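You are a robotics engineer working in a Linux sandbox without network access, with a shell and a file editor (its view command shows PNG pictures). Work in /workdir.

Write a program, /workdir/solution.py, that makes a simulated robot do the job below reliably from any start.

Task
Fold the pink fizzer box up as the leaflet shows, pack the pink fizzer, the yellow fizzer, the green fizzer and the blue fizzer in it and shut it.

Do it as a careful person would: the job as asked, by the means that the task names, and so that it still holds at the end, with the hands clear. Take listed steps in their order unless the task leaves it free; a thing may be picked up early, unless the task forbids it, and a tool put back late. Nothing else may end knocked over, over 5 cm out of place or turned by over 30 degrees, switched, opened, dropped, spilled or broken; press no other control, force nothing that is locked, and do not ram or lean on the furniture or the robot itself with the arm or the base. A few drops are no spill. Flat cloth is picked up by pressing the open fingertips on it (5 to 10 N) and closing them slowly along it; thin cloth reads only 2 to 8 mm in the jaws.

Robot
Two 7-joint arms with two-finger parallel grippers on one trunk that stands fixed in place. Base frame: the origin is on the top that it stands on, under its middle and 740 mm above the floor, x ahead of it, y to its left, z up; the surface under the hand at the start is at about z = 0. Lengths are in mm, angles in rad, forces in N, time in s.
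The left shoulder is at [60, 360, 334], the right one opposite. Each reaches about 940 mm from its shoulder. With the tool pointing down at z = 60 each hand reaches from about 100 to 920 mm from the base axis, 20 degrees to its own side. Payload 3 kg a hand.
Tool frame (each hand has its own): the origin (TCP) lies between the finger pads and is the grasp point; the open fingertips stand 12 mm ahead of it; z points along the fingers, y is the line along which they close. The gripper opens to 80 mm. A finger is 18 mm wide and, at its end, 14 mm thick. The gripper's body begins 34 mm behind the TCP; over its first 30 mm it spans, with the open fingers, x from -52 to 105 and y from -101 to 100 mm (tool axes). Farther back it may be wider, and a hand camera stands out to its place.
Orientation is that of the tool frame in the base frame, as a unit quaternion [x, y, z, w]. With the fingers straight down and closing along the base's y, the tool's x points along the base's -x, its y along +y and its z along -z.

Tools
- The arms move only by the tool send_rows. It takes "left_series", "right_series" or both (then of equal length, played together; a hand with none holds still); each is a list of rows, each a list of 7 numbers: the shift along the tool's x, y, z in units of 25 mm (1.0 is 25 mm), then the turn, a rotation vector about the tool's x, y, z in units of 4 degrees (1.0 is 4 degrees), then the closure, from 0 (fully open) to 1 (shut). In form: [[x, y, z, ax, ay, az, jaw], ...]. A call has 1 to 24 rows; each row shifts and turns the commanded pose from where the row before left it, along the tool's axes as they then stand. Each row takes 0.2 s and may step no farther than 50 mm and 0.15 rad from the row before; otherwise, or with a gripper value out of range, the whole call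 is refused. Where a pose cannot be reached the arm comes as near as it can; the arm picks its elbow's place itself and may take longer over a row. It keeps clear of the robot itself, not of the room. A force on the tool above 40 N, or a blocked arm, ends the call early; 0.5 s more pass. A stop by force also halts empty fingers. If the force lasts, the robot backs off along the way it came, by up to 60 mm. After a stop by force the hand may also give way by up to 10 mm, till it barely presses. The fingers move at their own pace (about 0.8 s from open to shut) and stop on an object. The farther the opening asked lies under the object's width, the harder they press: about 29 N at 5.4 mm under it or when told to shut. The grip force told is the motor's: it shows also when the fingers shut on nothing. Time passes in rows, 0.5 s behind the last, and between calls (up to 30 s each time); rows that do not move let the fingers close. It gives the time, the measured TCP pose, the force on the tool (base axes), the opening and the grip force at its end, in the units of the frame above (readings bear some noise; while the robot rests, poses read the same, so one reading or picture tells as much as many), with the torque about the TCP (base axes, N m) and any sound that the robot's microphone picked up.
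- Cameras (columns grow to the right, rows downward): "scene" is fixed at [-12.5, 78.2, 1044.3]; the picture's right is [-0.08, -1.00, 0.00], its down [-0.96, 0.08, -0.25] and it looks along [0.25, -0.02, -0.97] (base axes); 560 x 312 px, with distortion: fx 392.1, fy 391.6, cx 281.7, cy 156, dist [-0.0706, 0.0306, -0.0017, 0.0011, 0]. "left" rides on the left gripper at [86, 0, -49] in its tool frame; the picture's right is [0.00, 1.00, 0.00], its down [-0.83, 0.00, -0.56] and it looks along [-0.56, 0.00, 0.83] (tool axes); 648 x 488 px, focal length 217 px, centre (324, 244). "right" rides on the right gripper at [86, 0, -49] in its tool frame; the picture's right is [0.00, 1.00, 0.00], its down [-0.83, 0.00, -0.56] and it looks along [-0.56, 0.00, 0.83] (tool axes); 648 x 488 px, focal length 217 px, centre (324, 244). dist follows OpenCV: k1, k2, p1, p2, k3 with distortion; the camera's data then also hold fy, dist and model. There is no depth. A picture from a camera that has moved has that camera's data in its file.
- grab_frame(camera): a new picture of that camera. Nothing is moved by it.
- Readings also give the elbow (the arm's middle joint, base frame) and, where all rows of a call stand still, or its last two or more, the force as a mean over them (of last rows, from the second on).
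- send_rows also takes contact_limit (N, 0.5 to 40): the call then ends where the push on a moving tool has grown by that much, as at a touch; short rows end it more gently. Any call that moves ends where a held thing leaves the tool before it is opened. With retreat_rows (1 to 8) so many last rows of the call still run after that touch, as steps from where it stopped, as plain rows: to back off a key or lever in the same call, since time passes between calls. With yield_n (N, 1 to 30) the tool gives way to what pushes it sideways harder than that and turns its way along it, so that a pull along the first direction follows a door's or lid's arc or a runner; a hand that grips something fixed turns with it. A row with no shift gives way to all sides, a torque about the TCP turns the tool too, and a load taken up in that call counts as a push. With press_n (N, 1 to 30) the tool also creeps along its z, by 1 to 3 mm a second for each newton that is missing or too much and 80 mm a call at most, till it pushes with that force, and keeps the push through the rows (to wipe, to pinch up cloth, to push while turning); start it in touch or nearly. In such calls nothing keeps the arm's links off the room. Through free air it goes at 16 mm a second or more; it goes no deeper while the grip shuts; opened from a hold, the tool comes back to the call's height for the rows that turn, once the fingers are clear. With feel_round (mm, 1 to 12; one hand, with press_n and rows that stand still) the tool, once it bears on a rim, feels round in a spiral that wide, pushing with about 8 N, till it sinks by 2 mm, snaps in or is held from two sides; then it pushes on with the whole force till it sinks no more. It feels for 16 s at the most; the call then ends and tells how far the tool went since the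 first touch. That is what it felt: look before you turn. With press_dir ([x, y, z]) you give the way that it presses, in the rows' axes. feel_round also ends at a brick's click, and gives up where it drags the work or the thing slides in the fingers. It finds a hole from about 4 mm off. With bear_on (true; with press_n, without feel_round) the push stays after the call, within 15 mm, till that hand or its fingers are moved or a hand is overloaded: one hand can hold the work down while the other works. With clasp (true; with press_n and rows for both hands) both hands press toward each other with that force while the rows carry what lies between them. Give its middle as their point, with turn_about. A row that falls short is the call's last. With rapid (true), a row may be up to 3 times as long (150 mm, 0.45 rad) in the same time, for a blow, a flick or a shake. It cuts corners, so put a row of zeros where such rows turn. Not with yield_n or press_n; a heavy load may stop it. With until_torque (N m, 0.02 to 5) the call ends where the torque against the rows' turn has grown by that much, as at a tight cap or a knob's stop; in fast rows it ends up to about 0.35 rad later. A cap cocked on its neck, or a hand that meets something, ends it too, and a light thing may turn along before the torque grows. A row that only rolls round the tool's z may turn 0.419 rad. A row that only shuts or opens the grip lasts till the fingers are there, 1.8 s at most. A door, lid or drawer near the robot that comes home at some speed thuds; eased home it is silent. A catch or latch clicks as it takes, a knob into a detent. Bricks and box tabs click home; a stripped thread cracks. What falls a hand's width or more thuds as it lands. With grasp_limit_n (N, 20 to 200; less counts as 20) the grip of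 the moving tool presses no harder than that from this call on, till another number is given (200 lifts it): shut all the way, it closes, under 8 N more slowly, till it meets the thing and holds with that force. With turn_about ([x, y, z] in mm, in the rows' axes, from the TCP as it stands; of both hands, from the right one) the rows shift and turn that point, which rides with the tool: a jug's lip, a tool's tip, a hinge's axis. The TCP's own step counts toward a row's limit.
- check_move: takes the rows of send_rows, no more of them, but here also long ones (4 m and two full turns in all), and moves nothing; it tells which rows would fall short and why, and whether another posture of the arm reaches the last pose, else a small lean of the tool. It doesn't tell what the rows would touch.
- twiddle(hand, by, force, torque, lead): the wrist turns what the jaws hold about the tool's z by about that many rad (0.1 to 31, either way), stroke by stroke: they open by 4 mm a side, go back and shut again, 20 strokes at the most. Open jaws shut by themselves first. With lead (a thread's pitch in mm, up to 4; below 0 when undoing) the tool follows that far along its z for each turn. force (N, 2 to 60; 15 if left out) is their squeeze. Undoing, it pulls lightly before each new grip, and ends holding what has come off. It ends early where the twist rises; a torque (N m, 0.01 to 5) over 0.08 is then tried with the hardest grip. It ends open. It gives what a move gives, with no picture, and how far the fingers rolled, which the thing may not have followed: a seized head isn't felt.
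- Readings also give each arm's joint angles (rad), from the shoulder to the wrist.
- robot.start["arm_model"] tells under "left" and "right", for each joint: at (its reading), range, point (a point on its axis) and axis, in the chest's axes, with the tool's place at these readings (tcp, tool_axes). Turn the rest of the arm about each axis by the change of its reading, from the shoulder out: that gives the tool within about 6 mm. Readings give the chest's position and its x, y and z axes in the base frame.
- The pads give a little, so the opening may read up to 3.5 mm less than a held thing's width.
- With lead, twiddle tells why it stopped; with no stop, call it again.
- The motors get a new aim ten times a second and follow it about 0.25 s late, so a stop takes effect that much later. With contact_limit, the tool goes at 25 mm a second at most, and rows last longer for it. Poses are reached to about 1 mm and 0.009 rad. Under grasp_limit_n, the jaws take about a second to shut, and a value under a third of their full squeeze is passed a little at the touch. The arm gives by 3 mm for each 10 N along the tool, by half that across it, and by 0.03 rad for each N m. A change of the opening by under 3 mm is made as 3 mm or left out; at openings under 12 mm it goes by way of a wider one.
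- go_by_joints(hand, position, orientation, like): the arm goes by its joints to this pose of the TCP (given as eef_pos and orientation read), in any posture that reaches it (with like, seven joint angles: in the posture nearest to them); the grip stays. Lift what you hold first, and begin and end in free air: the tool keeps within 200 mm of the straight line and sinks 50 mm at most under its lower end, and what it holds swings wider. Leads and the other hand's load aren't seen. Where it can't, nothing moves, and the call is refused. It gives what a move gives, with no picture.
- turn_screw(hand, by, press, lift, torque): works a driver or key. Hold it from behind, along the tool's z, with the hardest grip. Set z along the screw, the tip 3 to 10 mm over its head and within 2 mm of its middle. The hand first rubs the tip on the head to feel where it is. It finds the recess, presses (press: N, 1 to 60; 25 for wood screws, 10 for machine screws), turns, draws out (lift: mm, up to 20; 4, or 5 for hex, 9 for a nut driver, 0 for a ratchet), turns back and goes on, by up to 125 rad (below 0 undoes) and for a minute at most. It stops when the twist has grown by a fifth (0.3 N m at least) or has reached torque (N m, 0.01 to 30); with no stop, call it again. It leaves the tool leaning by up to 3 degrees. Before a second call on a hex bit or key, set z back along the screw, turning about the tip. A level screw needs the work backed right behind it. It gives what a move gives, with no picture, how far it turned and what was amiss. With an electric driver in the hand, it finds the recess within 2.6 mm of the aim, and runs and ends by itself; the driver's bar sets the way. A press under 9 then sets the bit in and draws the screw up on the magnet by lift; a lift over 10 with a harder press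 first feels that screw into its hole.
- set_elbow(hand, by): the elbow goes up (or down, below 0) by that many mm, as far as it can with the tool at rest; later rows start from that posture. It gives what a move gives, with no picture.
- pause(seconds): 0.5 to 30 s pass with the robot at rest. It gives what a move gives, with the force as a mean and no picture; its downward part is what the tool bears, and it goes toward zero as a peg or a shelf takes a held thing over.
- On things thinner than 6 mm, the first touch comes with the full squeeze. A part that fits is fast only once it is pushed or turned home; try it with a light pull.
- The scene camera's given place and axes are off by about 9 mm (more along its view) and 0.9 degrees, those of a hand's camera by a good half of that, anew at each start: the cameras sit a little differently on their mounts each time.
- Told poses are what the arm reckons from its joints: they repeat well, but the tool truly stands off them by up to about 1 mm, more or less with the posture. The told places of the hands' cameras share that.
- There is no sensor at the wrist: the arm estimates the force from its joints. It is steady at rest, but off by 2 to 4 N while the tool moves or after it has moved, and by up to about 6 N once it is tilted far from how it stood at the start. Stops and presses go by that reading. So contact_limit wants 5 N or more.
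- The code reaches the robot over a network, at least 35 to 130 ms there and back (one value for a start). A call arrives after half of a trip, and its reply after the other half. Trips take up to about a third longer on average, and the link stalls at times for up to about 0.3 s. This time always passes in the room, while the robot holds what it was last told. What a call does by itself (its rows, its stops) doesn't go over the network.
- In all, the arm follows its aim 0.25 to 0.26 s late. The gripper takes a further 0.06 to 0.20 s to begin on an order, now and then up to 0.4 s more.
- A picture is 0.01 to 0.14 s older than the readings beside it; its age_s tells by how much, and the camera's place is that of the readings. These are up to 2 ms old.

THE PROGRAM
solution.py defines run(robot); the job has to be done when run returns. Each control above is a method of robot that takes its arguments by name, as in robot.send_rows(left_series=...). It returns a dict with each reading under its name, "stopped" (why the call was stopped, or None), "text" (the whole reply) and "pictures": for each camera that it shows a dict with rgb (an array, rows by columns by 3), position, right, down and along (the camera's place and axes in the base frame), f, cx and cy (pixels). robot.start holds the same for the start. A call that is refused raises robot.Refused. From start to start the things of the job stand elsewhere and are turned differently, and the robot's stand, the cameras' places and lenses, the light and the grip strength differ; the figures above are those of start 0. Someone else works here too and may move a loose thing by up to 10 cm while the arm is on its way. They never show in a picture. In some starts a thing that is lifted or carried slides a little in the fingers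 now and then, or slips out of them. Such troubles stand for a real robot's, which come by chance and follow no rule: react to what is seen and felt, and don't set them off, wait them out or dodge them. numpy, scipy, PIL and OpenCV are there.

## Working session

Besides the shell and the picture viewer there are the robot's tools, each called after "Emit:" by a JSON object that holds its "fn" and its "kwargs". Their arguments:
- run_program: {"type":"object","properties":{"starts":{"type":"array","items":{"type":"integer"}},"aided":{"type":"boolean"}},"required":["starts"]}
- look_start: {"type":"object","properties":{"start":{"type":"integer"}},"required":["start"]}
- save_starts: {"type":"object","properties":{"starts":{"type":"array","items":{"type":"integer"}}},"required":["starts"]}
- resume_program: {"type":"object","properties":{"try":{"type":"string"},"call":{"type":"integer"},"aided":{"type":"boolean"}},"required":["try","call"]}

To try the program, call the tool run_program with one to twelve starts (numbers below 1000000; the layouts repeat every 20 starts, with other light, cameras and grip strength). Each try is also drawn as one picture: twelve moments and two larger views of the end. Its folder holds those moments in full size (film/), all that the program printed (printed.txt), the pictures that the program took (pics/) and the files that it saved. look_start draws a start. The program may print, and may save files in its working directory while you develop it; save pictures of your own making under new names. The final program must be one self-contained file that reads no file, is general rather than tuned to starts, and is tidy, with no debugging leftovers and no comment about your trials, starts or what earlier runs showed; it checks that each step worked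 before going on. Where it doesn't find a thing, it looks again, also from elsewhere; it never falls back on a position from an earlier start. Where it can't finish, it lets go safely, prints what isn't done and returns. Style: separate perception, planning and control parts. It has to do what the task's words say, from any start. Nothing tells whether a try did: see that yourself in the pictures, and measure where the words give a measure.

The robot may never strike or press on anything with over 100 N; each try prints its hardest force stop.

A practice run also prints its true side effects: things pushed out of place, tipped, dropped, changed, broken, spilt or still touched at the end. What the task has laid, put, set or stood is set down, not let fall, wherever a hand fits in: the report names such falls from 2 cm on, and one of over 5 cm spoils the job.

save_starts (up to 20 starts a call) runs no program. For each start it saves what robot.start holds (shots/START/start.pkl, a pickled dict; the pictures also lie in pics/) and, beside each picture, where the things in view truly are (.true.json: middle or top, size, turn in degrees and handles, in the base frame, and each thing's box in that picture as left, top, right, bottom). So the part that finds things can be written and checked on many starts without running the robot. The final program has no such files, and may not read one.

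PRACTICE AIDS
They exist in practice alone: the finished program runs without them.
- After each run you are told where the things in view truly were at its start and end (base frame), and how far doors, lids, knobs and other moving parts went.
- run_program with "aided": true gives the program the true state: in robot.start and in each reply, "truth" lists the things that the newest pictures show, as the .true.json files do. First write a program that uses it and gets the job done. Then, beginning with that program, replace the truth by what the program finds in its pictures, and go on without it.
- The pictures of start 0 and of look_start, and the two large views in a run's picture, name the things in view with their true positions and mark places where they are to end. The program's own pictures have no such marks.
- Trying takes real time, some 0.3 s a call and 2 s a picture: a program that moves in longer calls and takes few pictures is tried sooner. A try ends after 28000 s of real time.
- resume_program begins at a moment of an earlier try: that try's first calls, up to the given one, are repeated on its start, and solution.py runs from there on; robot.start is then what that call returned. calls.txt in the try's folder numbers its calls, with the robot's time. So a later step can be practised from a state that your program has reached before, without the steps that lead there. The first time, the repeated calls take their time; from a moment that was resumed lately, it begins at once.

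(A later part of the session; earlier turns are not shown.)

```bash
cd /workdir; sed -n 330,610p src/50_steps.py
```

```text
        return finger_at(x + 9 * upright, self.aside, z + 2 - 21 * upright, 27)

    def roles(self, box):
        return [Role(BLANK[self.name].frame,
                     [self.under(0).moved(x=self.run_up), self.under(self.end / 2), self.under(self.end)]),
                Role(BLANK[self.side].frame, [self.pinch])]

    def play(self, box, worker, holder):
        take_wall(holder, self.pinch)
        ready = self.under(0).moved(x=self.run_up)
        together({holder: [self.pinch.moved(z=self.LIFT)], worker: [ready.moved(z=12)]}, step=12)
        log('  lifted', *[TRUTH.get('pink fizzer box ' + n, {}).get('centre') for n in ('inner wall', 'lid flap')])  # DEV
        worker.go(ready, self.under(0), step=5)
        arc = [self.under(angle) for angle in np.linspace(np.degrees(34 / self.strip), self.end, 14)]
        together({holder: [self.pinch], worker: arc[:1]}, step=4)
        worker.go(*arc)
        if not self.front:
            worker.drive.wait(SETTING_TIME)
        st('  raised', worker, holder)  # DEV
        worker.go(*[pose.moved(x=10) for pose in arc[::-1]])
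        leave_wall(holder)


class RollFront:
    """Stands the front wall up, rolls the inner wall over the ears and clicks its tabs home.

    The other hand keeps one side upright, or else the ears would stand too high.
    """

    title = "rolling the front wall over"
    station = (342, -205, 174)

    def __init__(self, word):
        self.side, self.sign = f"{word} side", 1 if word == "right" else -1

    def outcome(self, box):
        return box.folded({name: 90 for name in CREASES if "side" in name or "front" in name}
                          | {"wall top": 86, "inner wall": 94})

    def due(self, box, tries):
        folds = box.folds
        return folds["front wall"] < 80 or folds["wall top"] + folds["inner wall"] < 160

    @staticmethod
    def pushing(wall, curl):
        """A finger's back on the inner wall, which curls further once the front wall is upright."""
        wall, slope = min(wall, 90), wall + curl
        x, z, _ = 43 * heading(wall) + 49.5 * heading(slope) - 13 * heading(max(slope, 75))
        return back_at(x, max(14, z + CARD / 2), 20, np.interp(wall, (45, 85), (0, 44)))

    @staticmethod
    def tucking(dip):
        """The outer pad on the front wall, the inner one on the inner wall."""
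        radius, roll = np.interp(dip, (0, 30), (30, 37)), np.interp(dip, (0, 45), (15, 0))
        x = -7 - radius * cosd(dip) - CARD / 2 * sind(dip)
        width = (2 - x) / cosd(roll)
        return tool_at((x, 0, max(16, 44.5 - radius * sind(dip))), 90, 0, roll, width,
                       (0, -width / 2, TIP))

    PINCH, RIDGE = pinch_at(0).moved(x=-3.5), tool_at((-6, 0, HEIGHT), 90, width=0)
    ROCKING = [tool_at((-3.5 + 0.26 * roll, 0, 16 + 0.3 * roll), 90, 0, roll, 0) for roll in (3, 6, 9, 12, 12)]

    def roles(self, box):
        start = self.pushing(min(box.folds["front wall"], 80), box.curl)
        return [Role(BLANK["front wall"].frame @ Pose((0, -52 * self.sign, 0)),
                     [start.moved(x=16), self.tucking(15), self.tucking(45), self.PINCH],
                     manners(leans=(0, 12)) + manners([90 + 90 * self.sign], [-12])),
                Role(BLANK[self.side].frame, [pinch_at(45 * self.sign, 8 * self.sign)])]

    def play(self, box, worker, holder):
        wall, curl = min(box.folds["front wall"], 80), box.curl
        take_wall(holder, self.roles(box)[1].keys[0])
        if curl < 95:
            start = self.pushing(wall, curl)
            worker.go(start.moved(x=16, z=10), start.moved(x=12), step=12)
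            worker.go(*[self.pushing(angle, 1.2 * curl) for angle in np.linspace(wall, 180 - 1.2 * curl, 36)])
        else:
            worker.go(self.tucking(0).moved(x=8 + 43 * cosd(wall), z=2), self.tucking(0), step=5)
        st('  tipped', worker, holder)  # DEV
        worker.drive.heard = ""
        for dip in range(15, 91, 15):
            with suppress(Halted):
                worker.go(self.tucking(dip - 7), self.tucking(dip), step=3, despite=["left the tool"])
        for _ in range(3):
            self.latch(worker)
            if "click" in worker.drive.heard:
                break
        leave_wall(holder)
        worker.grip(30)
        if "click" not in worker.drive.heard:
            worker.go(self.tucking(30).moved(x=25), step=5)
            raise Trouble("the tabs did not click home")
        worker.go(self.RIDGE.moved(z=14).opened(30))
        worker.grip(0)
        worker.press(self.RIDGE, 20)
        st('  pressed', worker)  # DEV

    def latch(self, hand):
        """Rocking outward eases the tabs along the floor to their slots; then the pads rub them down."""
        for _ in range(3):
            with suppress(Halted):
                hand.go(self.PINCH, self.PINCH, despite=["left the tool"])
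                st('  tucked', hand)  # DEV
                if hand.pose.width < 10:
                    break
                hand.go(*self.ROCKING, despite=["left the tool"])
                st('  rocked', hand)  # DEV
        hand.grip(6.5)
        for _ in range(5):
            if "click" not in hand.drive.heard and hand.force[2] < 26:
                hand.go(hand.aim.moved(z=-3), step=1)
        st('  rubbed', hand)  # DEV
        hand.go(hand.pose.opened(6.5))


class Pack:
    """Takes a fizzer by its rim and sets it down in the box.

    The hand leans where it doesn't reach the fizzer otherwise; the box's floor levels it again.
    """

    SLOTS = np.array([(30, 28), (-30, 28), (30, -22), (-30, -22)])
    station = (320, -90, 192)
    CARRY = 80.0

    def __init__(self, eyes, colour, grasp, slot):
        self.eyes, self.colour, self.grasp, self.slot = eyes, colour, grasp, slot
        self.title = f"packing the {colour} fizzer"

    @classmethod
    def misplaced(cls, eyes):
        """The fizzers that lie in the box, but in the way of the lid or of those still to come."""
        places = {colour: eyes.box.frame.inverse().apply(centre)[:2]
                  for colour, centre in eyes.fizzers.items() if eyes.box.holds(centre)}
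        return [colour for colour, place in places.items() if abs(place[0]) > 49 or not -39 < place[1] < 46
                or len(places) < len(COLOURS) and (abs(place - cls.SLOTS.mean(0)) < (17, 15)).any()]

    @classmethod
    def choices(cls, eyes, planner, colour):
        """In the box the fingers stand diagonally, between the other fizzers."""
        box, others = eyes.box, [centre for name, centre in eyes.fizzers.items() if name != colour]
        walls = [point * (1, 1, part) for point in box.edge_points(6) if point[2] < 50 for part in (0.3, 0.6, 1)]
        around = np.vstack([eyes.tray_rim, walls, box.edge_points(6)]
                           + [ring(centre + 6 * UP, FIZZER_RADIUS) for centre in others])
        slots = np.vstack([cls.SLOTS + outward * np.sign(cls.SLOTS) for outward in (0, 4, 8, 12)])
        x, y = slots[np.minimum(cKDTree(box.frame.inverse().apply(others)[:, :2]).query(slots)[0], 47).argmax()]
        return [cls(eyes, colour, grasp, tool_at((x, y, CARD + 5), slant * np.sign(x) - 90, width=0))
                for grasp in plan_grasps(planner, eyes.fizzers[colour], around)
                for slant in (-38, 38)[:1 + (y < 0)]]

    def outcome(self, box):
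        return box

    def keys(self, box):
        """The way leads in over the front wall, clear of the raised lid."""
        place, lifted = box.frame @ self.slot, self.grasp.raised_to(self.CARRY).opened(0)
        x, y, _ = box.frame.inverse().apply(lifted.p)
        ahead = lifted.moved(*box.frame.R[:, 1] * -max(y, 0) * (abs(x) > 80))
        return [self.grasp, lifted, ahead, place.raised_to(self.CARRY), place]

    def roles(self, box):
        return [Role(box.frame.inverse(), [key.raised_to(60) for key in self.keys(box)], manners([0]))]

    def play(self, box, hand):
        _, lifted, ahead, over, place = self.keys(box)
        origin = self.pick(hand)
        try:
            hand.go(lifted, ahead, over, step=20)
            hand.go(place.moved(z=24), step=12)
            st('  over', hand)  # DEV
            hand.touch(place.moved(z=-9))
            st('  set', hand)  # DEV
            if hand.pose.p[2] > place.p[2] + 11 or not self.in_fingers(hand):
                raise Trouble(f"the {self.colour} fizzer did not get to the box's floor")
        except Trouble:
            if self.in_fingers(hand):
                with suppress(Halted):
                    hand.go(hand.aim.raised_to(self.CARRY), lifted, origin.moved(z=24), step=20)
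                hand.touch(hand.aim.moved(z=TIP - hand.aim.p[2]))
                self.release(hand)
            raise
        self.release(hand)

    @staticmethod
    def in_fingers(hand):
        return abs(hand.pose.width - 2 * FIZZER_RADIUS) < 10

    def pick(self, hand):
        """Looks again from close by, and grips the fizzer. Returns where."""
        centre = self.eyes.sight([self.eyes.view(hand.name, hand.drive.picture(hand.name))], self.colour)
        del self.eyes.fizzers[self.colour]
        if centre is None or np.linalg.norm((centre - self.grasp.p)[:2]) > 12:
            raise Trouble(f"the {self.colour} fizzer is no longer where it was")
        grasp = self.grasp.moved(*(centre - self.grasp.p)[:2])
        hand.go(grasp.moved(z=28), step=20)
        hand.go(grasp, contact_limit=10)
        st('  down', hand)  # DEV
        hand.grip(0)
        st('  gripped', hand)  # DEV
        if not self.in_fingers(hand):
            hand.grip(grasp.width)
            raise Trouble(f"the {self.colour} fizzer is not in the fingers")
        return hand.aim

    def release(self, hand):
        hand.go(hand.pose.opened(0))
        hand.grip(51)
        hand.go(hand.aim.raised_to(self.CARRY), step=10)


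class Shut:
    """One hand brings the lid over from behind; the other holds the box, then tucks the flap in.

    It is the flap, springing against the inner wall, that keeps the lid shut.
    """

    title = "shutting the lid"
    station = (310, -90, 195)

    def __init__(self, word):
        self.sign = 1 if word == "right" else -1

    def outcome(self, box):
        return box.folded({"back wall": 87, "lid": 93, "lid flap": 86, "left lid wing": 93, "right lid wing": 93})

    def due(self, box, tries):
        return box.folds["back wall"] + box.folds["lid"] < 174

    @staticmethod
    def pushing(slope):
        """A finger's back on the outside of the lid."""
        wall, radius = min(slope - 8, 90), np.interp(slope, (50, 95, 140), (130, 104, 96))
        return back_at(43 * cosd(wall) + radius * cosd(slope) + CARD / 2 * sind(slope),
                       43 * sind(wall) + radius * sind(slope) + CARD / 2 * (1 - cosd(slope)), 30)

    @staticmethod
    def cupping(gape, squeeze=0.0):
        """One pad behind the back wall, the other finger on the lid."""
        return pad_at(CARD / 2 - squeeze, 36, gape + 6.5)

    def guiding(self, x, z):
        return finger_at(x, 52 * self.sign, z, 32)

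    def roles(self, box):
        slope = min(box.folds["back wall"] + box.folds["lid"], 140)
        return [Role(BLANK["back wall"].frame @ Pose((0, -52 * self.sign, 0)),
                     [self.pushing(slope - 8).moved(x=25), self.pushing(110), self.cupping(24),
                      self.cupping(0)]),
                Role(BLANK["front wall"].frame, [self.guiding(-16, 56), self.guiding(30, 105)],
                     manners([0]), hand_gap=-60)]

    def play(self, box, closer, guide):
        slope = min(box.folds["back wall"] + box.folds["lid"], 140)
        guide.press(self.guiding(-16, 56), 16)
        st('  held', guide)  # DEV
        closer.go(*[self.pushing(angle) for angle in np.arange(slope - 8, 141, 4)], step=20)
        closer.drive.picture(closer.name)  # DEV
        st('  over', closer, guide)  # DEV
        guide.go(self.guiding(-16, 62), self.guiding(38, 64), self.guiding(38, 108), step=14)
        closer.go(self.pushing(146), self.cupping(30, -3), self.cupping(22), step=6)
        st('  cupped', closer, guide)  # DEV
        together({guide: [self.guiding(6, 100), self.guiding(-2, 78), self.guiding(-14, 69)],
                  closer: [self.cupping(22), self.cupping(22), self.cupping(21, 3)]}, step=6)
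        st('  flap', closer, guide)  # DEV
        together({guide: [self.guiding(-15, 62)], closer: [self.cupping(17, 4)]}, step=2)
        st('  flap', closer, guide)  # DEV
        together({guide: [self.guiding(-14, 58)], closer: [self.cupping(11, 4)]}, step=1.5)
        st('  flap', closer, guide)  # DEV
        together({guide: [self.guiding(10, 60)], closer: [self.cupping(10)]}, step=4)
        st('  in', closer, guide)  # DEV
        guide.go(self.guiding(10, 34), self.guiding(1.5, 34), step=8)
        for gape in (5, 0, -4):
            closer.go(self.cupping(gape, 3), step=1.5)
            st('  gape%d' % gape, closer, guide)  # DEV
        closer.drive.wait(SETTING_TIME)
        together({guide: [self.guiding(20, 40)], closer: [self.cupping(4, -8).moved(z=15)]}, step=3)
        st('  free', closer, guide)  # DEV
```

```bash
cd /workdir; cat src/20_perception.py
```

```text
# ======================================================================================
# Perception: the box, the fizzers and what stands around them, from the hands' cameras
# ======================================================================================

PINK = np.float32([0.58, -1.0, 0.42])       # weighs a tint so that both grey and wood give zero
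WARM = np.float32([1.0, 0.0, -1.0])


def blurred(image, sigma):
    return cv2.GaussianBlur(image.astype(np.float32), (0, 0), sigma)


def disc(radius):
    return cv2.getStructuringElement(cv2.MORPH_ELLIPSE, (2 * radius + 1,) * 2)


def mount_from(error):
    """A camera's true frame within its told one, from a shift and a rotation vector."""
    return Pose(error[:3], turn(error[3:], 1.0))


class View:
    """A picture, sorted into the table's wood, the box's card and other things."""

    def __init__(self, hand, picture, mount):
        self.hand, self.focus, self.centre = hand, picture["f"], np.array([picture["cx"], picture["cy"]])
        self.told = Pose(picture["position"], np.transpose([picture[axis] for axis in ("right", "down", "along")]))
        self.camera = self.told @ mount
        self.rgb = blurred(picture["rgb"], 0.6)
        tint = self.rgb / (self.rgb.mean(2, keepdims=True) + 6)
        pink, warm = blurred(tint @ PINK, 1.2), blurred(tint @ WARM, 1.2)
        wood = (abs(pink) < 0.1) & (warm > 0.27)
        card = (pink >= 0.1) & (pink < 0.75) & (warm > 0.05)
        self.other = cv2.dilate(cv2.erode(np.uint8(~wood & ~card), disc(3)), disc(6))
        cast, warmth = np.median(np.r_[pink[wood], 0]), np.median(np.r_[warm[wood], 0.5])
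        self.wood = np.float32((abs(pink - cast) < 0.075) & (warm > 0.7 * warmth))
        self.pink, self.warm = np.float32(tint @ PINK - cast), warm

    def project(self, points):
        local = self.camera.inverse().apply(points)
        return local[..., :2] / np.maximum(local[..., 2:], 5) * self.focus + self.centre

    def sample(self, image, grid, outside=0.0):
        """What an image of this view holds at a grid of points."""
        return cv2.remap(image, self.project(grid).astype(np.float32), None, cv2.INTER_LINEAR,
                         borderValue=(outside,) * 3)


def _faces():
    """Each face of each panel: the panel's index, six corners, the normal, and its shade when upright."""
    faces = []
    for index, panel in enumerate(BLANK.values()):
        low, high = (np.pad(panel.outline, ((0, 0), (0, 1)), constant_values=z) for z in (0, CARD))
        hinges = [panel] + [other for other in BLANK.values() if BLANK.get(other.parent) is panel]
        sides = [(low, -UP, 105), (high, UP, 125)]
        for i in range(len(low)):
            normal = np.cross(low[i] - low[i - 1], UP)
            creased = any(abs(hinge.frame.inverse().apply(low[[i - 1, i]])[:, 0]).max() < 1 for hinge in hinges)
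            sides.append((np.array([low[i - 1], low[i], high[i], high[i - 1]]),
                          normal / np.linalg.norm(normal), 100 if creased else 25))
        faces += [(index, np.pad(corners, ((0, 6 - len(corners)), (0, 0)), "edge"), normal, pink)
                  for corners, normal, pink in sides]
    return [np.array(column) for column in zip(*faces)]


class Patch:
    """The part of a view around the box, to be compared with drawings of the box."""

    PANELS, CORNERS, NORMALS, SHADES = _faces()

    def __init__(self, view, boxes, grain):
        """`grain` is the size in mm that a pixel should at least have on the box."""
        points = np.vstack([shape.edge_points(60) for box in boxes for shape in (box, Box(*box.place))])
        pixels, size = view.project(points), view.pink.shape[::-1]
        self.low = (pixels.min(0) - 30).clip(0, np.subtract(size, 40)).astype(int)
        high = (pixels.max(0) + 30).clip(self.low + 40, size).astype(int)
        zoom = min(1, np.linalg.norm(points - view.camera.p, axis=1).min() / view.focus / grain)
        self.view, self.size = view, np.rint((high - self.low) * zoom).astype(int)
        self.zoom = self.size / (high - self.low)
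        pink, other = (cv2.resize(np.float32(image[self.low[1]:high[1], self.low[0]:high[0]]), self.size,
                                  interpolation=cv2.INTER_AREA) for image in (view.pink, view.other))
        self.known = other < 0.5
        level = np.median(np.r_[pink[self.known & (pink > 0.14)], 0.25])
        self.pink = blurred((pink / level).clip(-0.3, 1.5), 0.6)

    @classmethod
    def faces(cls, box):
        """The corners, normals and shades of the box's faces, the lowest first."""
        placements = box.placements().values()
        R = np.array([placement.R for placement in placements])[cls.PANELS]
        corners = (cls.CORNERS @ np.swapaxes(R, 1, 2)
                   + np.array([placement.p for placement in placements])[cls.PANELS, None])
        normals = (R @ cls.NORMALS[..., None])[..., 0]
        shades = cls.SHADES - (cls.SHADES - 100).clip(0) * normals[:, 2] ** 2
        order = np.argsort(corners[..., 2].max(1))
        return corners[order], normals[order], shades[order]

    def drawing(self, faces):
        corners, normals, shades = faces
        facing = ((self.view.camera.p - corners[:, 0]) * normals).sum(1) > 0
        pixels = (self.view.project(corners[facing]) - self.low + 0.5) * 3 * self.zoom - 0.5
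        canvas = np.zeros(3 * self.size[::-1], np.uint8)
        for polygon, shade in zip(np.rint(16 * pixels).astype(np.int32), shades[facing]):
            cv2.fillConvexPoly(canvas, polygon, shade, shift=4)
        return blurred(cv2.blur(canvas, (3, 3))[1::3, 1::3], 1.0) / 100

    def misfit(self, faces):
        """Edges count in full, whole areas less: their shade depends on the light."""
        difference = (self.drawing(faces) - self.pink) * self.known
        return (difference - 0.65 * cv2.blur(difference, (11, 11)))[self.known]


def misfit(patches, box):
    faces = Patch.faces(box)
    return np.concatenate([patch.misfit(faces) for patch in patches])


def descend(residuals, values, steps, rounds):
    """Gauss-Newton descent with differences over these steps."""
    errors = residuals(values)
    for sign in (-1) ** np.arange(rounds):
        slopes = np.array([sign * (residuals(values + sign * step) - errors) for step in np.diag(steps)])
        move = -steps * np.linalg.solve(slopes @ slopes.T + 0.01 * np.eye(len(steps)), slopes @ errors)
        trials = [(values + part * move, residuals(values + part * move)) for part in (0.5, 1, 2, 4)]
        values, errors = min([(values, errors)] + trials, key=lambda trial: trial[1] @ trial[1])
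    return values


def calibrate(views, box):
    """The blank's place and the cameras' mounts that best explain views from several sides."""
    spread, points, sights = np.array([3.0] * 3 + [0.35] * 3), box.edge_points(20), []
    for view in views:
        def unlike(error):
            view.camera = view.told @ mount_from(error)
            return np.r_[misfit([patch], box), np.float32(0.1 * error / spread)]

        error = 0 * spread
        for grain in (5, 1.5):
            patch = Patch(view, [box], grain)
            error = descend(unlike, error, 0.3 * grain * spread * (1, 1, 2, 1, 1, 2), 5)
        unlike(error)
        seen = points[view.sample(view.other, points[None], 1)[0] == 0]
        sights.append((view, box.frame.inverse().apply(seen), view.project(seen)))

    def mounts(values):
        return dict(zip(HANDS, map(mount_from, values[3:].reshape(2, 6) * spread)))

    def offsets(values):
        for view in views:
            view.camera = view.told @ mounts(values)[view.hand]
        return np.concatenate([values[3:]] + [(view.project(on_table(*values[:3]).apply(seen)) - pixels).ravel()
                                              for view, seen, pixels in sights])

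    values = least_squares(offsets, np.r_[box.place, np.zeros(12)]).x
    offsets(values)
    return box.placed(values[:3]), mounts(values)


class Ground:
    """Maps of the table seen from above, with x along their first axis."""

    LOW, HIGH = np.array([-100, -750]), np.array([900, 850])

    def __init__(self, cell):
        self.cell = cell
        self.grid = np.dstack(np.meshgrid(*map(np.arange, self.LOW, self.HIGH, (cell, cell)), 0.0, indexing="ij"))

    def wood(self, views, height=0.0):
        """Where some view sees the bare table through a cell at this height."""
        return np.max([view.sample(view.wood, self.grid + height * UP) for view in views], 0)

    def match(self, layers, yaws, bias=0.0):
        """The place at which a pattern scores best, and that score.

        Each layer is a map and the pattern's points that are to lie on its high values.
        """
        rows, columns = self.grid.shape[:2]
        reach, best = 320 // self.cell, (-np.inf, None)
        layers = [(np.pad(np.float32(image), reach), np.array(points)) for image, points in layers]
        for yaw in yaws:
            score = sum(image[i:i + rows, j:j + columns] for image, points in layers for i, j in
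                        np.rint(points[:, :2] @ turn(UP, -yaw)[:2, :2] / self.cell).astype(int) + reach)
            score = score / sum(len(points) for _, points in layers) + bias
            if score.max() > best[0]:
                best = score.max(), (*self.grid.reshape(-1, 3)[score.argmax(), :2], yaw)
        return best[::-1]


def search_box(views, box, yaws):
    """The box at the place where its panels lie on pink, with wood all around."""
    ground, points = Ground(8), []
    for name, placement in box.placed((0, 0, 0)).placements().items():
        corners = np.pad(BLANK[name].outline, ((0, 0), (0, 1)))
        rim = np.vstack([corners, (corners + np.roll(corners, 1, 0)) / 2])
        points.append(placement.apply(0.8 * rim + 0.2 * corners.mean(0)))
    points, edges = np.vstack(points), box.placed((0, 0, 0)).edge_points(10)
    around = ring(points.mean(0), 300, 8)
    nearest = edges[cKDTree(edges[:, :2]).query(around[:, :2])[1]]
    around = nearest + 20 * (around - nearest) / np.linalg.norm((around - nearest)[:, :2], axis=1)[:, None]
    levels, layers = np.rint(points[:, 2] / 14) * 14, [(2 * ground.wood(views) - 1, around)]
    votes = [np.dstack([(view.pink / 0.08).clip(0, 2) - 1, np.ones_like(view.pink)]) * (view.other == 0)[..., None]
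             for view in views]
    for level in np.unique(levels):
        total = sum(view.sample(np.float32(vote), ground.grid + level * UP) for view, vote in zip(views, votes))
        layers.append(((total[..., 0] + 0.02) / (total[..., 1] + 0.1), points[levels == level]))
    return box.placed(ground.match(layers, yaws)[0])


class Fit:
    """Fits the box's place and folds to some views. What they don't show stays as in a guess."""

    STEPS = np.array([0.6, 0.6, 0.25] + [{"back wall": 0.3, "lid": 0.3, "front wall": 0.6}.get(name, 1.2)
                                         for name in CREASES])

    def __init__(self, patches, guess):
        self.patches, self.guess = patches, np.r_[guess.place, [guess.folds[name] for name in CREASES]]
        self.values = self.guess

    @staticmethod
    def box_of(values):
        return Box(*values[:3], dict(zip(CREASES, values[3:])))

    @property
    def box(self):
        return self.box_of(self.values)

    def residuals(self, values):
        change = (values - self.guess)[3:]
        doubt = 0.25 * change / (1 + (change / 12) ** 2) ** 0.4
        return np.r_[misfit(self.patches, self.box_of(values)), np.float32(doubt),
                     np.float32(np.minimum(values[3:], 0))]

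    def cost(self, values):
        return np.square(self.residuals(values)).sum()

    def settle(self, grain):
        folds = self.values[3:]
        self.values = np.r_[descend(lambda place: self.residuals(np.r_[place, folds]), self.values[:3],
                                    grain * self.STEPS[:3], 4), folds]

    def refine(self, grain, rounds):
        self.values = descend(self.residuals, self.values, grain * self.STEPS, rounds)

    def sweep(self):
        """Tries each crease over its whole range, with the next panel following or not."""
        for i, name in enumerate(CREASES, 3):
            alone = np.eye(len(self.values))[i]
            onward = [0] * 3 + [BLANK[other].parent == name and BLANK[other].azimuth == BLANK[name].azimuth
                                for other in CREASES]
            self.values = min([self.values] + [self.values + (angle - self.values[i]) * way
                                               for way in np.unique([alone, alone - onward], axis=0)
                                               for angle in range(0, 113, 8)], key=self.cost)


def settled(views, guesses):
    """Rough fits of the guesses' places, the best first."""
    patches = [Patch(view, guesses, 3.5) for view in views]
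    fits = [Fit(patches, guess) for guess in guesses]
    for fit in fits:
        fit.settle(6)
    return sorted(fits, key=lambda fit: fit.cost(fit.values))


def fit_box(views, guesses):
    """The box that matches the views best, starting from the most promising guesses."""
    fits, fine = settled(views, guesses), [Patch(view, guesses, 1.2) for view in views]
    rivals = [fit for fit in fits if abs(fit.values - fits[0].values).max() > 10
              and fit.cost(fit.values) < 2 * fits[0].cost(fits[0].values)]
    fits = fits[:1] + rivals[:2]
    for fit in fits:
        for _ in range(2):
            fit.refine(3.5, 3)
            fit.sweep()
        fit.patches = fine
        fit.refine(1.5, 4)
    best = min(fits, key=lambda fit: fit.cost(fit.values))
    changed = abs(best.values - best.guess) > np.r_[0, 0, 0, 2 * Fit.STEPS[3:]]
    return Fit.box_of(np.where(changed, best.values, best.guess))


def agreement(views, box):
    """The share of the box's outline along which the views show pink inside and none outside."""
    confirmed = []
    for view in views:
        patch = Patch(view, [box], 2.0)
        inside = np.uint8(patch.drawing(Patch.faces(box)) > 0.5)
        outline = cv2.morphologyEx(cv2.morphologyEx(inside, cv2.MORPH_CLOSE, disc(3)), cv2.MORPH_GRADIENT, disc(1))
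        edge = (cv2.dilate(patch.pink, disc(3)) > 0.55) & (cv2.erode(patch.pink, disc(3)) < 0.45)
        confirmed += list(edge[(outline > 0) & patch.known])
    return sum(confirmed) / (len(confirmed) + 20)


TINTS = {"pink": (0.24, 0.28), "yellow": (-0.14, 0.48), "green": (-0.22, -0.05), "blue": (-0.03, -0.4)}


def find_fizzer(views, colour, grid, room):
    """The point of a grid where a round top of this colour stands out most, and by how much."""
    scores = []
    for view in views:
        unlike = ((view.pink - TINTS[colour][0]) / 0.11) ** 2 + ((view.warm - TINTS[colour][1]) / 0.27) ** 2
        likeness, light = (view.sample(np.float32(image), grid, np.nan)
                           for image in (1 / (1 + unlike**2), view.rgb.mean(2) + 6))
        top, cell = np.log(light * (0.2 + likeness)), grid[1, 0, 0] - grid[0, 0, 0]

        def around(image, radius):
            return np.array([np.roll(image, shift, (0, 1))
                             for shift in np.rint(ring(0, radius / cell)[:, :2]).astype(int)])

        rim = np.nan_to_num(around(top, FIZZER_RADIUS - 3) - around(top, FIZZER_RADIUS + 2))
        filled = np.nan_to_num(around(likeness, 13)).mean(0)
        scores.append(np.tanh(rim / 0.15).mean(0) * (filled / 0.7).clip(0, 1) + 0.1 * rim.clip(-1, 1).mean(0))
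    score = blurred(np.max(scores, 0), 0.7) * room
    return grid.reshape(-1, 3)[score.argmax()], score.max()


def find_tray(views, near):
    """Points of the tray's rim, or none."""
    ground = Ground(4)
    edge = np.array([point for a in np.linspace(-0.8, 0.8, 23) for b in (-1, 1) for point in ((a, b, 0), (b, a, 0))])
    wood = ground.wood(views, 9)
    place, score = ground.match([(1 - wood, 76 * edge[::3]), (wood, 85 * edge[::3])], range(0, 90, 3),
                                -1.0 * (np.linalg.norm(ground.grid - near, axis=2) > 160))
    return on_table(*place).apply(78 * edge + 11 * UP) if score > 0.8 else None


def find_leaflet(views):
    """Surface points of the leaflet, which stands like a tent beyond the box."""
    length, depth, height = LEAFLET
    ground = Ground(5)
    wood = ground.wood(views)
    paper = np.max([view.sample(view.rgb.mean(2) / view.rgb.mean() * view.other, ground.grid + 30 * UP)
                    for view in views], 0).clip(0, 1.2)

    def outline(outward):
        return ([(-outward, y) for y in np.linspace(10 - length / 2, length / 2 - 10, 12)]
                + [(x, side * (length / 2 + outward)) for x in range(10, 100, 20) for side in (1, -1)])

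    place, score = ground.match([(wood, outline(6)), (1 - wood, outline(-6)), (paper, outline(-11)[:12])],
                                range(-60, 61, 2))
    points = [(x * depth, y * length, height * (1 - abs(2 * x - 1)))
              for x in np.linspace(0, 1, 41) for y in np.linspace(-0.51, 0.51, 30)]
    return on_table(*place).apply(points) if score > 0.8 else None


def find_clutter(views, known):
    """Surface points of the wall behind the table, and of what lies on it beside the known things."""
    ground = Ground(6)
    wood = cv2.morphologyEx(np.uint8(ground.wood(views) > 0.5), cv2.MORPH_OPEN, disc(2))
    labels = ndimage.label(wood)[0]
    wood = np.uint8(labels == 1 + np.bincount(labels.ravel())[1:].argmax())
    table = cv2.erode(cv2.fillConvexPoly(0 * wood, cv2.convexHull(cv2.findNonZero(wood)), 1), disc(3))
    new = cKDTree(known[:, :2]).query(ground.grid[..., :2])[0] > 14
    taken = np.uint8(table & (1 - wood) & ndimage.binary_erosion(~ndimage.binary_fill_holes(~new))
                     & (ground.grid[..., 0] > 170))
    depth = ndimage.distance_transform_edt(cv2.morphologyEx(taken, cv2.MORPH_OPEN, disc(2))) * ground.cell
    heaps = (ground.grid + np.minimum(10 + depth, 60)[..., None] * UP)[depth > 0]
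    far = np.percentile((ground.grid[..., 0] * wood).max(0)[wood.any(0)], 75)
    return np.vstack([heaps, list(itertools.product([far], range(-700, 800, 25), range(0, 600, 25)))])


class Eyes:
    """What is known of the things on the table."""

    def __init__(self):
        self.mounts = dict.fromkeys(HANDS, Pose())
        self.box = self.tray_rim = self.fixed = None
        self.fizzers = {}

    @property
    def obstacles(self):
        return np.vstack([self.fixed, self.tray_rim]
                         + [ring(centre, FIZZER_RADIUS) for colour, centre in self.fizzers.items()
                            if not self.box.holds(centre)])

    def view(self, hand, picture):
        return View(hand, picture, self.mounts[hand])

    def survey(self, views):
        """Finds the flat blank, the cameras' mounts and all else. Tells whether that worked."""
        guesses = [search_box(views, Box(0, 0, 0), range(yaw, yaw + 180, 4)) for yaw in (90, 270)]
        box = settled(views, guesses)[0].box
        if agreement(views, box) < 0.4:
            return False
        self.box, self.mounts = calibrate(views, box)
        self.fixed = find_leaflet(views)
        if self.fixed is None or agreement(views, self.box) < 0.8 or not self.find_fizzers(views):
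            return False
        self.fixed = np.vstack([self.fixed, find_clutter(views, np.vstack([self.obstacles, self.box.edge_points(6)]))])
        return True

    def find_box(self, views, expected):
        """The box, which may be as expected, as it was or elsewhere, and how sure that is."""
        guesses = [expected, self.box]
        guesses += [search_box(views, box, box.yaw + np.arange(-72, 73, 4)) for box in guesses]
        box = fit_box(views, guesses)
        return box, agreement(views, box)

    def box_has_stayed(self, views):
        box = settled(views, [self.box])[0].box
        log('   stayed', box.place - self.box.place, '%.2f' % agreement(views, box))  # DEV
        return apart(box.place, self.box.place) < 7 and agreement(views, box) > 0.6

    def sight(self, views, colour):
        """The fizzer's centre if the views show it, on this side of the leaflet and the clutter."""
        grid = Ground(2).grid[80:380, 150:750] + (CARD + FIZZER_HEIGHT) * UP
        room = cKDTree(self.fixed[:, :2]).query(grid[..., :2], distance_upper_bound=15)[0] > 15
        top, score = find_fizzer(views, colour, grid, np.logical_and.accumulate(room))
        if score < 0.9: log('   sight', colour, top, '%.2f' % score)  # DEV
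        return top - FIZZER_HEIGHT / 2 * UP if score > 0.75 else None

    def find_fizzers(self, views):
        """Notes the fizzers and the tray where the views show them. Tells whether all are known."""
        seen = {colour: self.sight(views, colour) for colour in COLOURS}
        self.fizzers.update({colour: centre for colour, centre in seen.items() if centre is not None})
        waiting = [centre for centre in self.fizzers.values() if not self.box.holds(centre)]
        rim = find_tray(views, np.median(waiting, 0)) if waiting else None
        self.tray_rim = self.tray_rim if rim is None else rim
        return len(self.fizzers) == len(COLOURS) and self.tray_rim is not None

    def move_box(self, box):
        """Takes the box to be there now, with all that was in it."""
        for colour, centre in self.fizzers.items():
            if self.box.holds(centre):
                self.fizzers[colour] = (box.frame @ self.box.frame.inverse()).apply(centre)
        self.box = box
```

```bash
cd /workdir; cat dev/shim.py dev/f0.py dev/tail.py dev/mk dev/env.py dev/dry.py dev/tr dev/pr.py
```

```text
# ---------------------------------------------------------------- development only
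import pickle, time, traceback
np.set_printoptions(precision=1,suppress=True,linewidth=200)
LOG=open('log.txt','w')
def log(*a): print(*a,file=LOG,flush=True)
SH={'left side':'Ls','right side':'Rs','left front ear':'LFe','right front ear':'RFe','left back ear':'LBe','right back ear':'RBe','front wall':'fw','wall top':'wt','inner wall':'iw','back wall':'bw','lid':'lid','left lid wing':'Lw','right lid wing':'Rw','lid flap':'fl'}
CALLS=[]; NC=[0]; TRUTH={}; LOOKS=[]; SHOWN={}
def note(r):
    for t in r.get('truth',[]): TRUTH[t['name']]=t
def true_box():
    t=TRUTH['pink fizzer box']
    return Box(*t['centre'][:2],t['yaw'],{n:TRUTH.get('pink fizzer box '+n,{}).get('now',90. if 'ear' in n and TRUTH.get('pink fizzer box front wall',{}).get('now',0)>80 else 0.) for n in CREASES})
def true_obstacles(T):
    P=[np.array([(730,y,z) for y in range(-700,700,25) for z in range(0,600,25)],float)]
    for n,t in T.items():
        if n.startswith('pink fizzer box') or 'size' not in t: continue
        a,b,h=t['size']; F=on_table(*t['centre'][:2],t['yaw']); h=t['foot_top_z'][1]
        X,Y=[v.ravel() for v in np.meshgrid(np.linspace(-a/2,a/2,int(a/15)+2),np.linspace(-b/2,b/2,41 if h>200 else int(b/15)+2))]
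        P.append(F.apply(np.c_[X,Y,h*(1-abs(Y)/(b/2)) if h>200 else h+0*X]))
    c=(576,-122) if T.get('fizzer tray',{'centre':[0,0]})['centre'][1]>480 else (605,-370)
    P+=[np.array(ring((*c,z),r)) for r,z in((105,10),(80,35),(45,50))]
    return np.vstack(P)
def st(tag,*hands,pt=(0,0,12),full=False):
    b=true_box() if 'pink fizzer box' in TRUTH else Box(0,0,0); t=TRUTH.get('pink fizzer box',dict(centre=(0,0,0),yaw=0,tilt=0)); now={SH[n]:round(v) for n,v in b.folds.items()}; now['box']='%d,%d,%d/%d/%d'%(*t['centre'],t['yaw'],t['tilt'])
    o=['%s=%s'%(k,v) for k,v in now.items() if (SHOWN.get(k)!=v if k=='box' else abs(SHOWN.get(k,0)-v)>1)]; SHOWN.update({k:now[k] for k in now if '%s=%s'%(k,now[k]) in o})
    log(tag,*['%s%s w%.0f F%s'%(h.name[0],h.pose.apply(pt if h is hands[0] else (0,0,12)),h.pose.width,h.force.round().astype(int)) for h in hands],*o)
_call=Drive._call
def call(s,control,**kw):
    NC[0]+=1
    try: _call(s,control,**kw)
    except Halted as e: log('   HALT n=%d'%NC[0],str(e)[:90]); raise
    finally:
        note(s.reading); CALLS.append((('rows' if 'left_series' in kw or 'right_series' in kw else 'other'),kw,s.postures(),{h:(s.pose(h).p,s.pose(h).R) for h in HANDS}))
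        for l in s.reading.get('text','').split('\n'):
            if not l.startswith(('left_','right_','chest','time_s','left joints','right joints','stops so','stopped in')): log('   !',l.replace(' out of reach, approached as far as the arm can','')[:130])
Drive._call=call
def picture(s,c):
    NC[0]+=1; r=s.robot.grab_frame(camera=c); note(r); p=r['pictures'][c]
    pickle.dump(dict(hand=c,tag=TAG[0],pic={k:(cv2.imencode('.png',v)[1] if k=='rgb' else v) for k,v in p.items()},truth=dict(TRUTH),seen=[t['name'] for t in r.get('truth',[])],
        reading={k:v for k,v in s.reading.items() if k not in('pictures','truth','text','arm_model')}),SHOTS); SHOTS.flush()
    return p
TAG=['']; SHOTS=open('shots.pkl','wb')
Drive.picture=picture
class TrueEyes:
    def __init__(s,start): note(start)
    def look(s,drive):
        TAG[0]='look'
        pics={c:{k:v for k,v in drive.picture(c).items() if k!='rgb'} for c in HANDS}
        LOOKS.append(dict(pics=pics,truth=dict(TRUTH),reading={k:v for k,v in drive.reading.items() if k not in('pictures','truth','text')})); pickle.dump(LOOKS,open('looks.pkl','wb'))
        s.obstacles=true_obstacles(TRUTH); st('look t=%.0f n=%d'%(drive.reading['time_s'],NC[0]),full=True)
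        s.fizzers={c:np.array(TRUTH[c+' fizzer']['centre']) for c in COLOURS}; t=TRUTH['fizzer tray']
        s.tray_rim=on_table(*t['centre'][:2],t['yaw']).apply([p for a in range(-78,79,6) for b in(-78,78) for p in((a,b,11),(b,a,11))])
        return true_box()
    def spot(s,drive,hand,c):
        TAG[0]='spot '+c; drive.picture(hand); return np.array(TRUTH[c+' fizzer']['centre'])
def fz():
    F=true_box().frame.inverse(); log('   fizzers',*['%s%s/%d'%(c[0],F.apply(TRUTH[c+' fizzer']['centre']).round().astype(int),TRUTH[c+' fizzer']['tilt']) for c in COLOURS])
if 'Eyes' not in globals(): Eyes=TrueEyes
def jq(job):
    q=job.drive.postures(); A=job.planner.arms; S={h:A[h].spheres(q[h]) for h in HANDS}
    log('   gap %.0f'%arm_gaps(*S.values()),*['%s m%.2f room %.0f'%(h[0],A[h].margin(q[h]),job.planner.clearance(S[h])) for h in HANDS])
def mn(m):
    y=m.R[:,1]; return 'abcd'[round(np.degrees(np.arctan2(-y[0],y[1]))/90)%4]+('' if m.R[2,2]>.99 else '+-'[int(m.R[2,0]>0)])
def seen(b,sure):
    o='seen n=%d %.2f (%d,%d,%d)'%(NC[0],sure,b.x,b.y,b.yaw%360)
    new={SH[n]:round(v) for n,v in b.folds.items() if abs(v-LAST.get(SH[n],0))>2.5}; LAST.update(new); o+=''.join(' %s=%d'%i for i in new.items())
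    if TRUTH:
        T=true_box(); o+=' | err %s'%wrap(b.place-T.place)+''.join(' %s%+d'%(SH[n],b.folds[n]-T.folds[n]) for n in CREASES if abs(b.folds[n]-T.folds[n])>(5 if n!='wall top' else 13))
    log(o)
LAST={}; STATE=None; STATES={}
_look,_survey=Job.look,Job.survey
def save(j):
    e=j.eyes; STATES[NC[0]]=dict(n=NC[0],mounts={h:(m.p,m.R) for h,m in e.mounts.items()},box=(*e.box.place,e.box.folds),tray_rim=e.tray_rim,fixed=e.fixed.astype(np.float32),fizzers=dict(e.fizzers),set_down=set(j.set_down),left=len(j.stages),truth=dict(TRUTH))
    pickle.dump(STATES,open('states.pkl','wb'))
def look(j,x,f):
    TAG[0]='look'; _look(j,x,f); TAG[0]='hover'; save(j)
    if f: log('   fizzers',*['%s%s'%(c[0],j.eyes.box.frame.inverse().apply(j.eyes.fizzers[c])[:2].round().astype(int)) for c in COLOURS])
def survey(j):
    if STATE: return j.look(j.eyes.box,False)
    TAG[0]='survey'; _survey(j); TAG[0]='hover'; seen(j.eyes.box,1); save(j)
Job.look,Job.survey=look,survey
def restore(j,S):
    e=j.eyes; e.mounts={h:Pose(*m) for h,m in S['mounts'].items()}; e.box=Box(*S['box']); e.tray_rim,e.fixed,e.fizzers,j.set_down=S['tray_rim'],S['fixed'],dict(S['fizzers']),S['set_down']
    j.planner.set_obstacles(e.obstacles)
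def resume(j,stages):
    j.stages=stages
    if STATE:
        restore(j,STATE); NC[0]=STATE['n']
        if 'truth' in j.drive.reading: TRUTH.update(STATE['truth'])
        for k in list(stages)[:-STATE['left']]: del stages[k]
    note(j.drive.reading)
_run=run
def run(robot):
    try: _run(robot)
    except Exception: log(''.join(traceback.format_exc().splitlines(True)[-5:]))
    pickle.dump(CALLS,open('calls.pkl','wb'))
cat src/[1-6]*.py dev/shim.py dev/f0.py dev/$1.py dev/tail.py > solution.py; python3 -m py_compile solution.py
import glob,sys,os,pickle
os.environ['OPENBLAS_NUM_THREADS']='1'
os.chdir('/workdir'); sys.path.insert(0,'dev')
exec(compile(''.join(open(f).read() for f in sorted(glob.glob('src/[1-6]*.py')))+open('dev/shim.py').read().replace("open('log.txt','w')","sys.stdout").replace("'shots.pkl'","os.devnull").replace("'looks.pkl'","os.devnull"),'solution.py','exec'))
from lay import layout
def start(s): return pickle.load(open(f'shots/{s}/start.pkl','rb'))
def world(s):
    T=layout(s); P=Planner(start(s)); P.set_obstacles(true_obstacles(T)); t=T['pink fizzer box']
    return P,Box(*t['centre'][:2],t['yaw'])
class W:
    def __init__(s,st,f={}): s.st,s.f=st if isinstance(st,list) else [st],f
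    def ok(s,P,b):
        b=b.folded(s.f); return any(P.cast(b.frame,t.roles(b),SP[0]) for t in s.st)
def fmap(P,b,steps,fds,xs=range(480,239,-30),ys=range(90,-241,-30)):
    from multiprocessing import Pool
    global _cell
    FL=Floor(P.obstacles.data,b)
    def _cell(a):
        c=replace(b,x=a[0],y=a[2],yaw=a[1]+90)
        return '.' if FL.room[FL.cells(c.place)]<15 else '%x'%sum(2**i for i,s in enumerate(steps) if s.ok(P,c))
    with Pool(2) as p:
        for x in xs: print(x,*[''.join(p.map(_cell,[(x,fd,y) for y in ys])) for fd in fds])
def desc(c):
    return '--' if not c else '%s%s,%s/%d'%(c[0].hand[0],mn(c[0].manner),mn(c[1].manner),arm_gaps(c[0].spheres[2:],c[1].spheres[2:]).min())
def explain(P,b,roles): return [[len(P.courses(h,[b.frame@r.frame@k for k in r.keys],r.manners)) for h in HANDS] for r in roles]
SP=[2]
def why(P,hand,keys,manner):
    arm=P.arms[hand]; out=[]
    for k in [entry_over(hand,keys[0])]+keys:
        q=arm.postures(held(k,manner),90); n0=len(q)
        q=q[(abs(q[:,0]-.8)<1.7)&(abs(q[:,2])<1.3)&(abs(q[:,4])<1.75)]
        if not len(q): out.append('%d/0'%n0); continue
        m=arm.margin(q); r=P.clearance(arm.spheres(q)); i=np.argmax(np.minimum(m*100,r)); 
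        j=np.argmin(np.minimum(q[i]-arm.limits[:,0],arm.limits[:,1]-q[i]))
        out.append('%d/%d m%.2f(j%d) r%.0f'%(n0,len(q),m[i],j+1,min(r[i],99)))
    return out
class FakeDrive:
    reading={'time_s':0}
    def picture(s,c): return {}
def eyes_of(s):
    TRUTH.clear(); TRUTH.update(layout(s)); e=TrueEyes({}); e.look(FakeDrive()); return e
READY={n:90. for n in CREASES}|{'back wall':40,'lid':10,'lid flap':60}
def calls(run): return pickle.load(open(glob.glob(f'runs/{run}/calls.pkl')[0],'rb'))
def find(run,n):
    L=[l.split() for l in open(f'runs/{run}/calls.txt')]; return sum('grab' not in ' '.join(l) for l in L if l[0].isdigit() and 0<int(l[0])<=n)-1
def show(run,n,a=-2,b=2):
    C=calls(run); P,_=world(int(run.split('start')[1])%20); i0=find(run,n)
    for i in range(i0+a,min(len(C),i0+b)):
        k,kw,q,p=C[i]; S={h:P.arms[h].spheres(q[h]) for h in HANDS}
        D=np.linalg.norm(S['left'][:,None]-S['right'],axis=2)-Arm.RADII[:,None]-Arm.RADII; a=np.unravel_index(D.argmin(),D.shape)
        T=cKDTree(TRUNK); tr={h:(T.query(S[h])[0]-Arm.RADII)[3:] for h in HANDS}
        print(i-i0,k,''.join(x[0] for x in kw if 'series' in x) or kw.get('hand'),'gap %.0f'%D.min(),int(a[0]),int(a[1]),*['%s %s q%s tr%.0f(%d)'%(h[0],p[h][0].round().astype(int),np.array2string(q[h],precision=2),tr[h].min(),tr[h].argmin()+3) for h in HANDS])
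def shots(run):
    f=open(f'runs/{run}/shots.pkl','rb'); out=[]
    while True:
        try: out.append(pickle.load(f))
        except EOFError: return out
def boxof(T):
    TRUTH.clear(); TRUTH.update(T); return true_box()
def rgb(s): return cv2.imdecode(s['pic']['rgb'],1)
def sheet(ims,cols,w,labels=None,out='w/a.png'):
    ims=[cv2.resize(np.ascontiguousarray(m if m.ndim==3 else np.dstack([m]*3)),(w,int(m.shape[0]*w/m.shape[1])),interpolation=cv2.INTER_AREA if w<m.shape[1] else cv2.INTER_CUBIC) for m in ims]
    for m,l in zip(ims,labels or []): cv2.putText(m,str(l),(4,14),0,0.45,(255,255,0),1)
    ims+=[0*ims[0]]*(-len(ims)%cols)
    cv2.imwrite(out,np.vstack([np.hstack(ims[i:i+cols]) for i in range(0,len(ims),cols)])[...,::-1])
def proj(pic,P):
    d=np.asarray(P,float)-pic['position']; z=d@pic['along']; return np.stack([d@pic['right'],d@pic['down']],-1)/z[...,None]*pic['f']+(pic['cx'],pic['cy'])
def crop(s,im=None,size=500,m=12):
    p=proj(s['pic'],boxof(s['truth']).edge_points(20)).clip(0,(648,488)); c=(p.min(0)+p.max(0))/2; h=np.ptp(p,axis=0).max()/2+m
    k=size/2/h; M=np.array([[k,0,size/2-k*c[0]],[0,k,size/2-k*c[1]]])
    return cv2.warpAffine(rgb(s) if im is None else im,M,(size,size),flags=cv2.INTER_CUBIC),M
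def exact(T):
    "the true box, its place refined from the panels' rounded middles"
    b=boxof(T); 
    if max(map(abs,b.folds.values()))>1: return b
    mid={'lid':(0,186),'lid flap':(0,272.7),'front wall':(0,-95.5),'back wall':(0,95.5),'left side':(-103.2,0),'right side':(103.2,0),'wall top':(0,-120.5)}
    P=[((0,0),T['pink fizzer box']['centre'][:2])]+[(m,T['pink fizzer box '+n]['centre'][:2]) for n,m in mid.items() if 'pink fizzer box '+n in T]
    f=lambda v:np.concatenate([on_table(*v).apply((*m,0))[:2]-c for m,c in P])
    return b.placed(least_squares(f,b.place,loss='cauchy').x)
def view(s,M=None): return View(s['hand'],{**s['pic'],'rgb':rgb(s)},M[s['hand']] if M else Pose())
def states(run): return pickle.load(open(f'runs/{run}/states.pkl','rb'))
def eyes_at(run,n):
    S=states(run)[n]; e=Eyes(); e.mounts={h:Pose(*m) for h,m in S['mounts'].items()}; e.box=Box(*S['box']); e.tray_rim,e.fixed,e.fizzers=S['tray_rim'],S['fixed'],dict(S['fizzers'])
    P=Planner(start(int(run.split('start')[1])%20)); P.set_obstacles(e.obstacles); return e,P
def plan(obst,boxes,extra=(),k=.4):
    im=np.full((int(900*k),int(1500*k),3),255,np.uint8); px=lambda p:(int((800-p[1])*k),int((800-p[0])*k))
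    for p in obst: cv2.circle(im,px(p),1,(0,0,0) if p[2]<70 else (170,170,170),-1)
    for p in extra: cv2.circle(im,px(p),1,(255,0,0),-1)
    for i,b in enumerate(boxes):
        c=[(220,0,0),(0,160,0),(0,0,255),(200,150,0),(200,0,200),(0,180,180)][i%6]
        for p in b.edge_points(4): im[min(px(p)[1],len(im)-1),px(p)[0]]=c
    return im
def drift(run):
    "aim minus measured after each call, with the call's number"
    C=calls(run); L=[int(l.split()[0]) for l in open(f'runs/{run}/calls.txt') if l.split()[0].isdigit() and 'grab' not in l and int(l.split()[0])>0]
    halts={int(x) for x in re.findall(r'HALT n=(\d+)',open(f'runs/{run}/log.txt').read())}; aim=None; out=[]
    for n,(k,kw,q,p,*_) in zip(L,C):
        if aim is None or n in halts: aim={h:Pose(*p[h]) for h in HANDS}
        elif 'position' in kw: aim[kw['hand']]=Pose(kw['position'],Rotation.from_quat(kw['orientation']).as_matrix())
        else:
            for h in HANDS:
                for r in kw.get(h+'_series',[]): aim[h]=aim[h]@Pose(np.array(r[:3])*25,turn(np.array(r[3:6]),4))
        out.append((n,k,kw.get('hand'),{h:aim[h].p-p[h][0] for h in HANDS},{h:p[h][0] for h in HANDS},{h:np.degrees(np.linalg.norm(spin_between(aim[h],Pose(*p[h])))) for h in HANDS}))
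    return out
from env import *
import io,env
from multiprocessing import Pool
INFL=float(sys.argv[2]) if len(sys.argv)>2 else 0
def one(s):
    env.LOG=open("w/dry%d.log"%s,"w"); P,b=world(s); te=eyes_of(s); rng=np.random.default_rng(s+int(os.environ.get('SEED',0)))
    e=Eyes(); e.box,e.fizzers,e.tray_rim=b,te.fizzers,te.tray_rim; O=true_obstacles({k:v for k,v in layout(s).items() if 'leaflet' in k}|{'fizzer tray':{'centre':layout(s)['fizzer tray']['centre']}})
    e.fixed=np.vstack([O+INFL*np.array(d) for d in[(-1,0,0),(0,1,0),(0,-1,0),(0,0,.5)]]); P.set_obstacles(e.obstacles)
    job=Job.__new__(Job); job.planner,job.eyes,job.tries,job.set_down=P,e,Counter(),set(); out=[]; T=time.time()
    def attempt(step):
        b=e.box; n=8 if isinstance(step,FoldAgainstStop) else 1
        if hasattr(step,'way'): out.append('s' if isinstance(step,Shove) else 'd'); n=.08*apart(step.way[-1],(0,0,0)) if isinstance(step,Shove) else 1
        else:
            at='(%d,%d,%d)'%(b.x,b.y,b.yaw%360) if not out or len(out[-1])==1 else ''
            out.append(at*VERB+SH.get(getattr(step,'name',''),type(step).__name__[:2])+'!'*(not P.suits(b,step,.8))+' ')
        b=step.outcome(b); e.move_box(b.placed(b.place+rng.normal(0,n,3)/(1,1,3)))
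        if isinstance(step,Pack): e.fizzers[step.colour]=e.box.frame.apply(step.slot.p-8*UP); job.set_down.add(step.colour); P.set_obstacles(e.obstacles)
    job.attempt=attempt
    try:
        for g in FOLDING.values(): job.work_off(partial(job.first_due,g))
        job.work_off(lambda:job.first_due([RAISE_LID]) or job.due_packing()); job.work_off(partial(job.first_due,[SHUT]))
    except Trouble as t: out.append('FAIL at %s: %s'%(e.box.place,str(t)[:20]))
    return '%2d %3.0fs n%d '%(s,time.time()-T,sum(len(o)==1 for o in out))+''.join(out)
VERB=int(os.environ.get('V',0))
with Pool(2) as p:
    for r in p.imap_unordered(one,eval(sys.argv[1])): print(r,flush=True)
# troubles of the last batch (or of batch $1)
n=${1:-$(ls -d runs/* | tail -1 | cut -c6-8)}; for d in runs/${n}_*; do echo "#### $d"; grep -v -E "^   (gap|slide|stayed)|as much as was asked|heard: click|left the tool; the" $d/log.txt | grep -E "HALT|TROUBLE|!|GIVE|Error|sight|rocked" | cut -c1-130; done
import re,glob,sys
for d in sorted(sum([glob.glob('runs/%s_*'%a) for a in sys.argv[1:]],[])):
    o=''; L=[l for l in open(d+'/log.txt') if re.match(r'== fold|  push|  up|  prised|   HALT.*force on the tool passed',l)]
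    for l in L:
        m=re.search(r'\[ *\S+ +\S+ +([-\d.]+) *\] w\d+ F\[ *(\S+) +\S+ +(-?\d+)',l)
        if l.startswith('=='): w=l.split(); t=' |'+w[3][0]+w[w.index('up')-1][0]+':'+w[-2]
        elif 'push' in l: o+=t+' (%s,%s)'%(m[2],m[3]); t=''
        elif '  up' in l: o+='%d/%s '%(float(m[1]),m[2])
        elif 'HALT' in l: o+='H'
    print(d[5:].replace('start',''),o)
```

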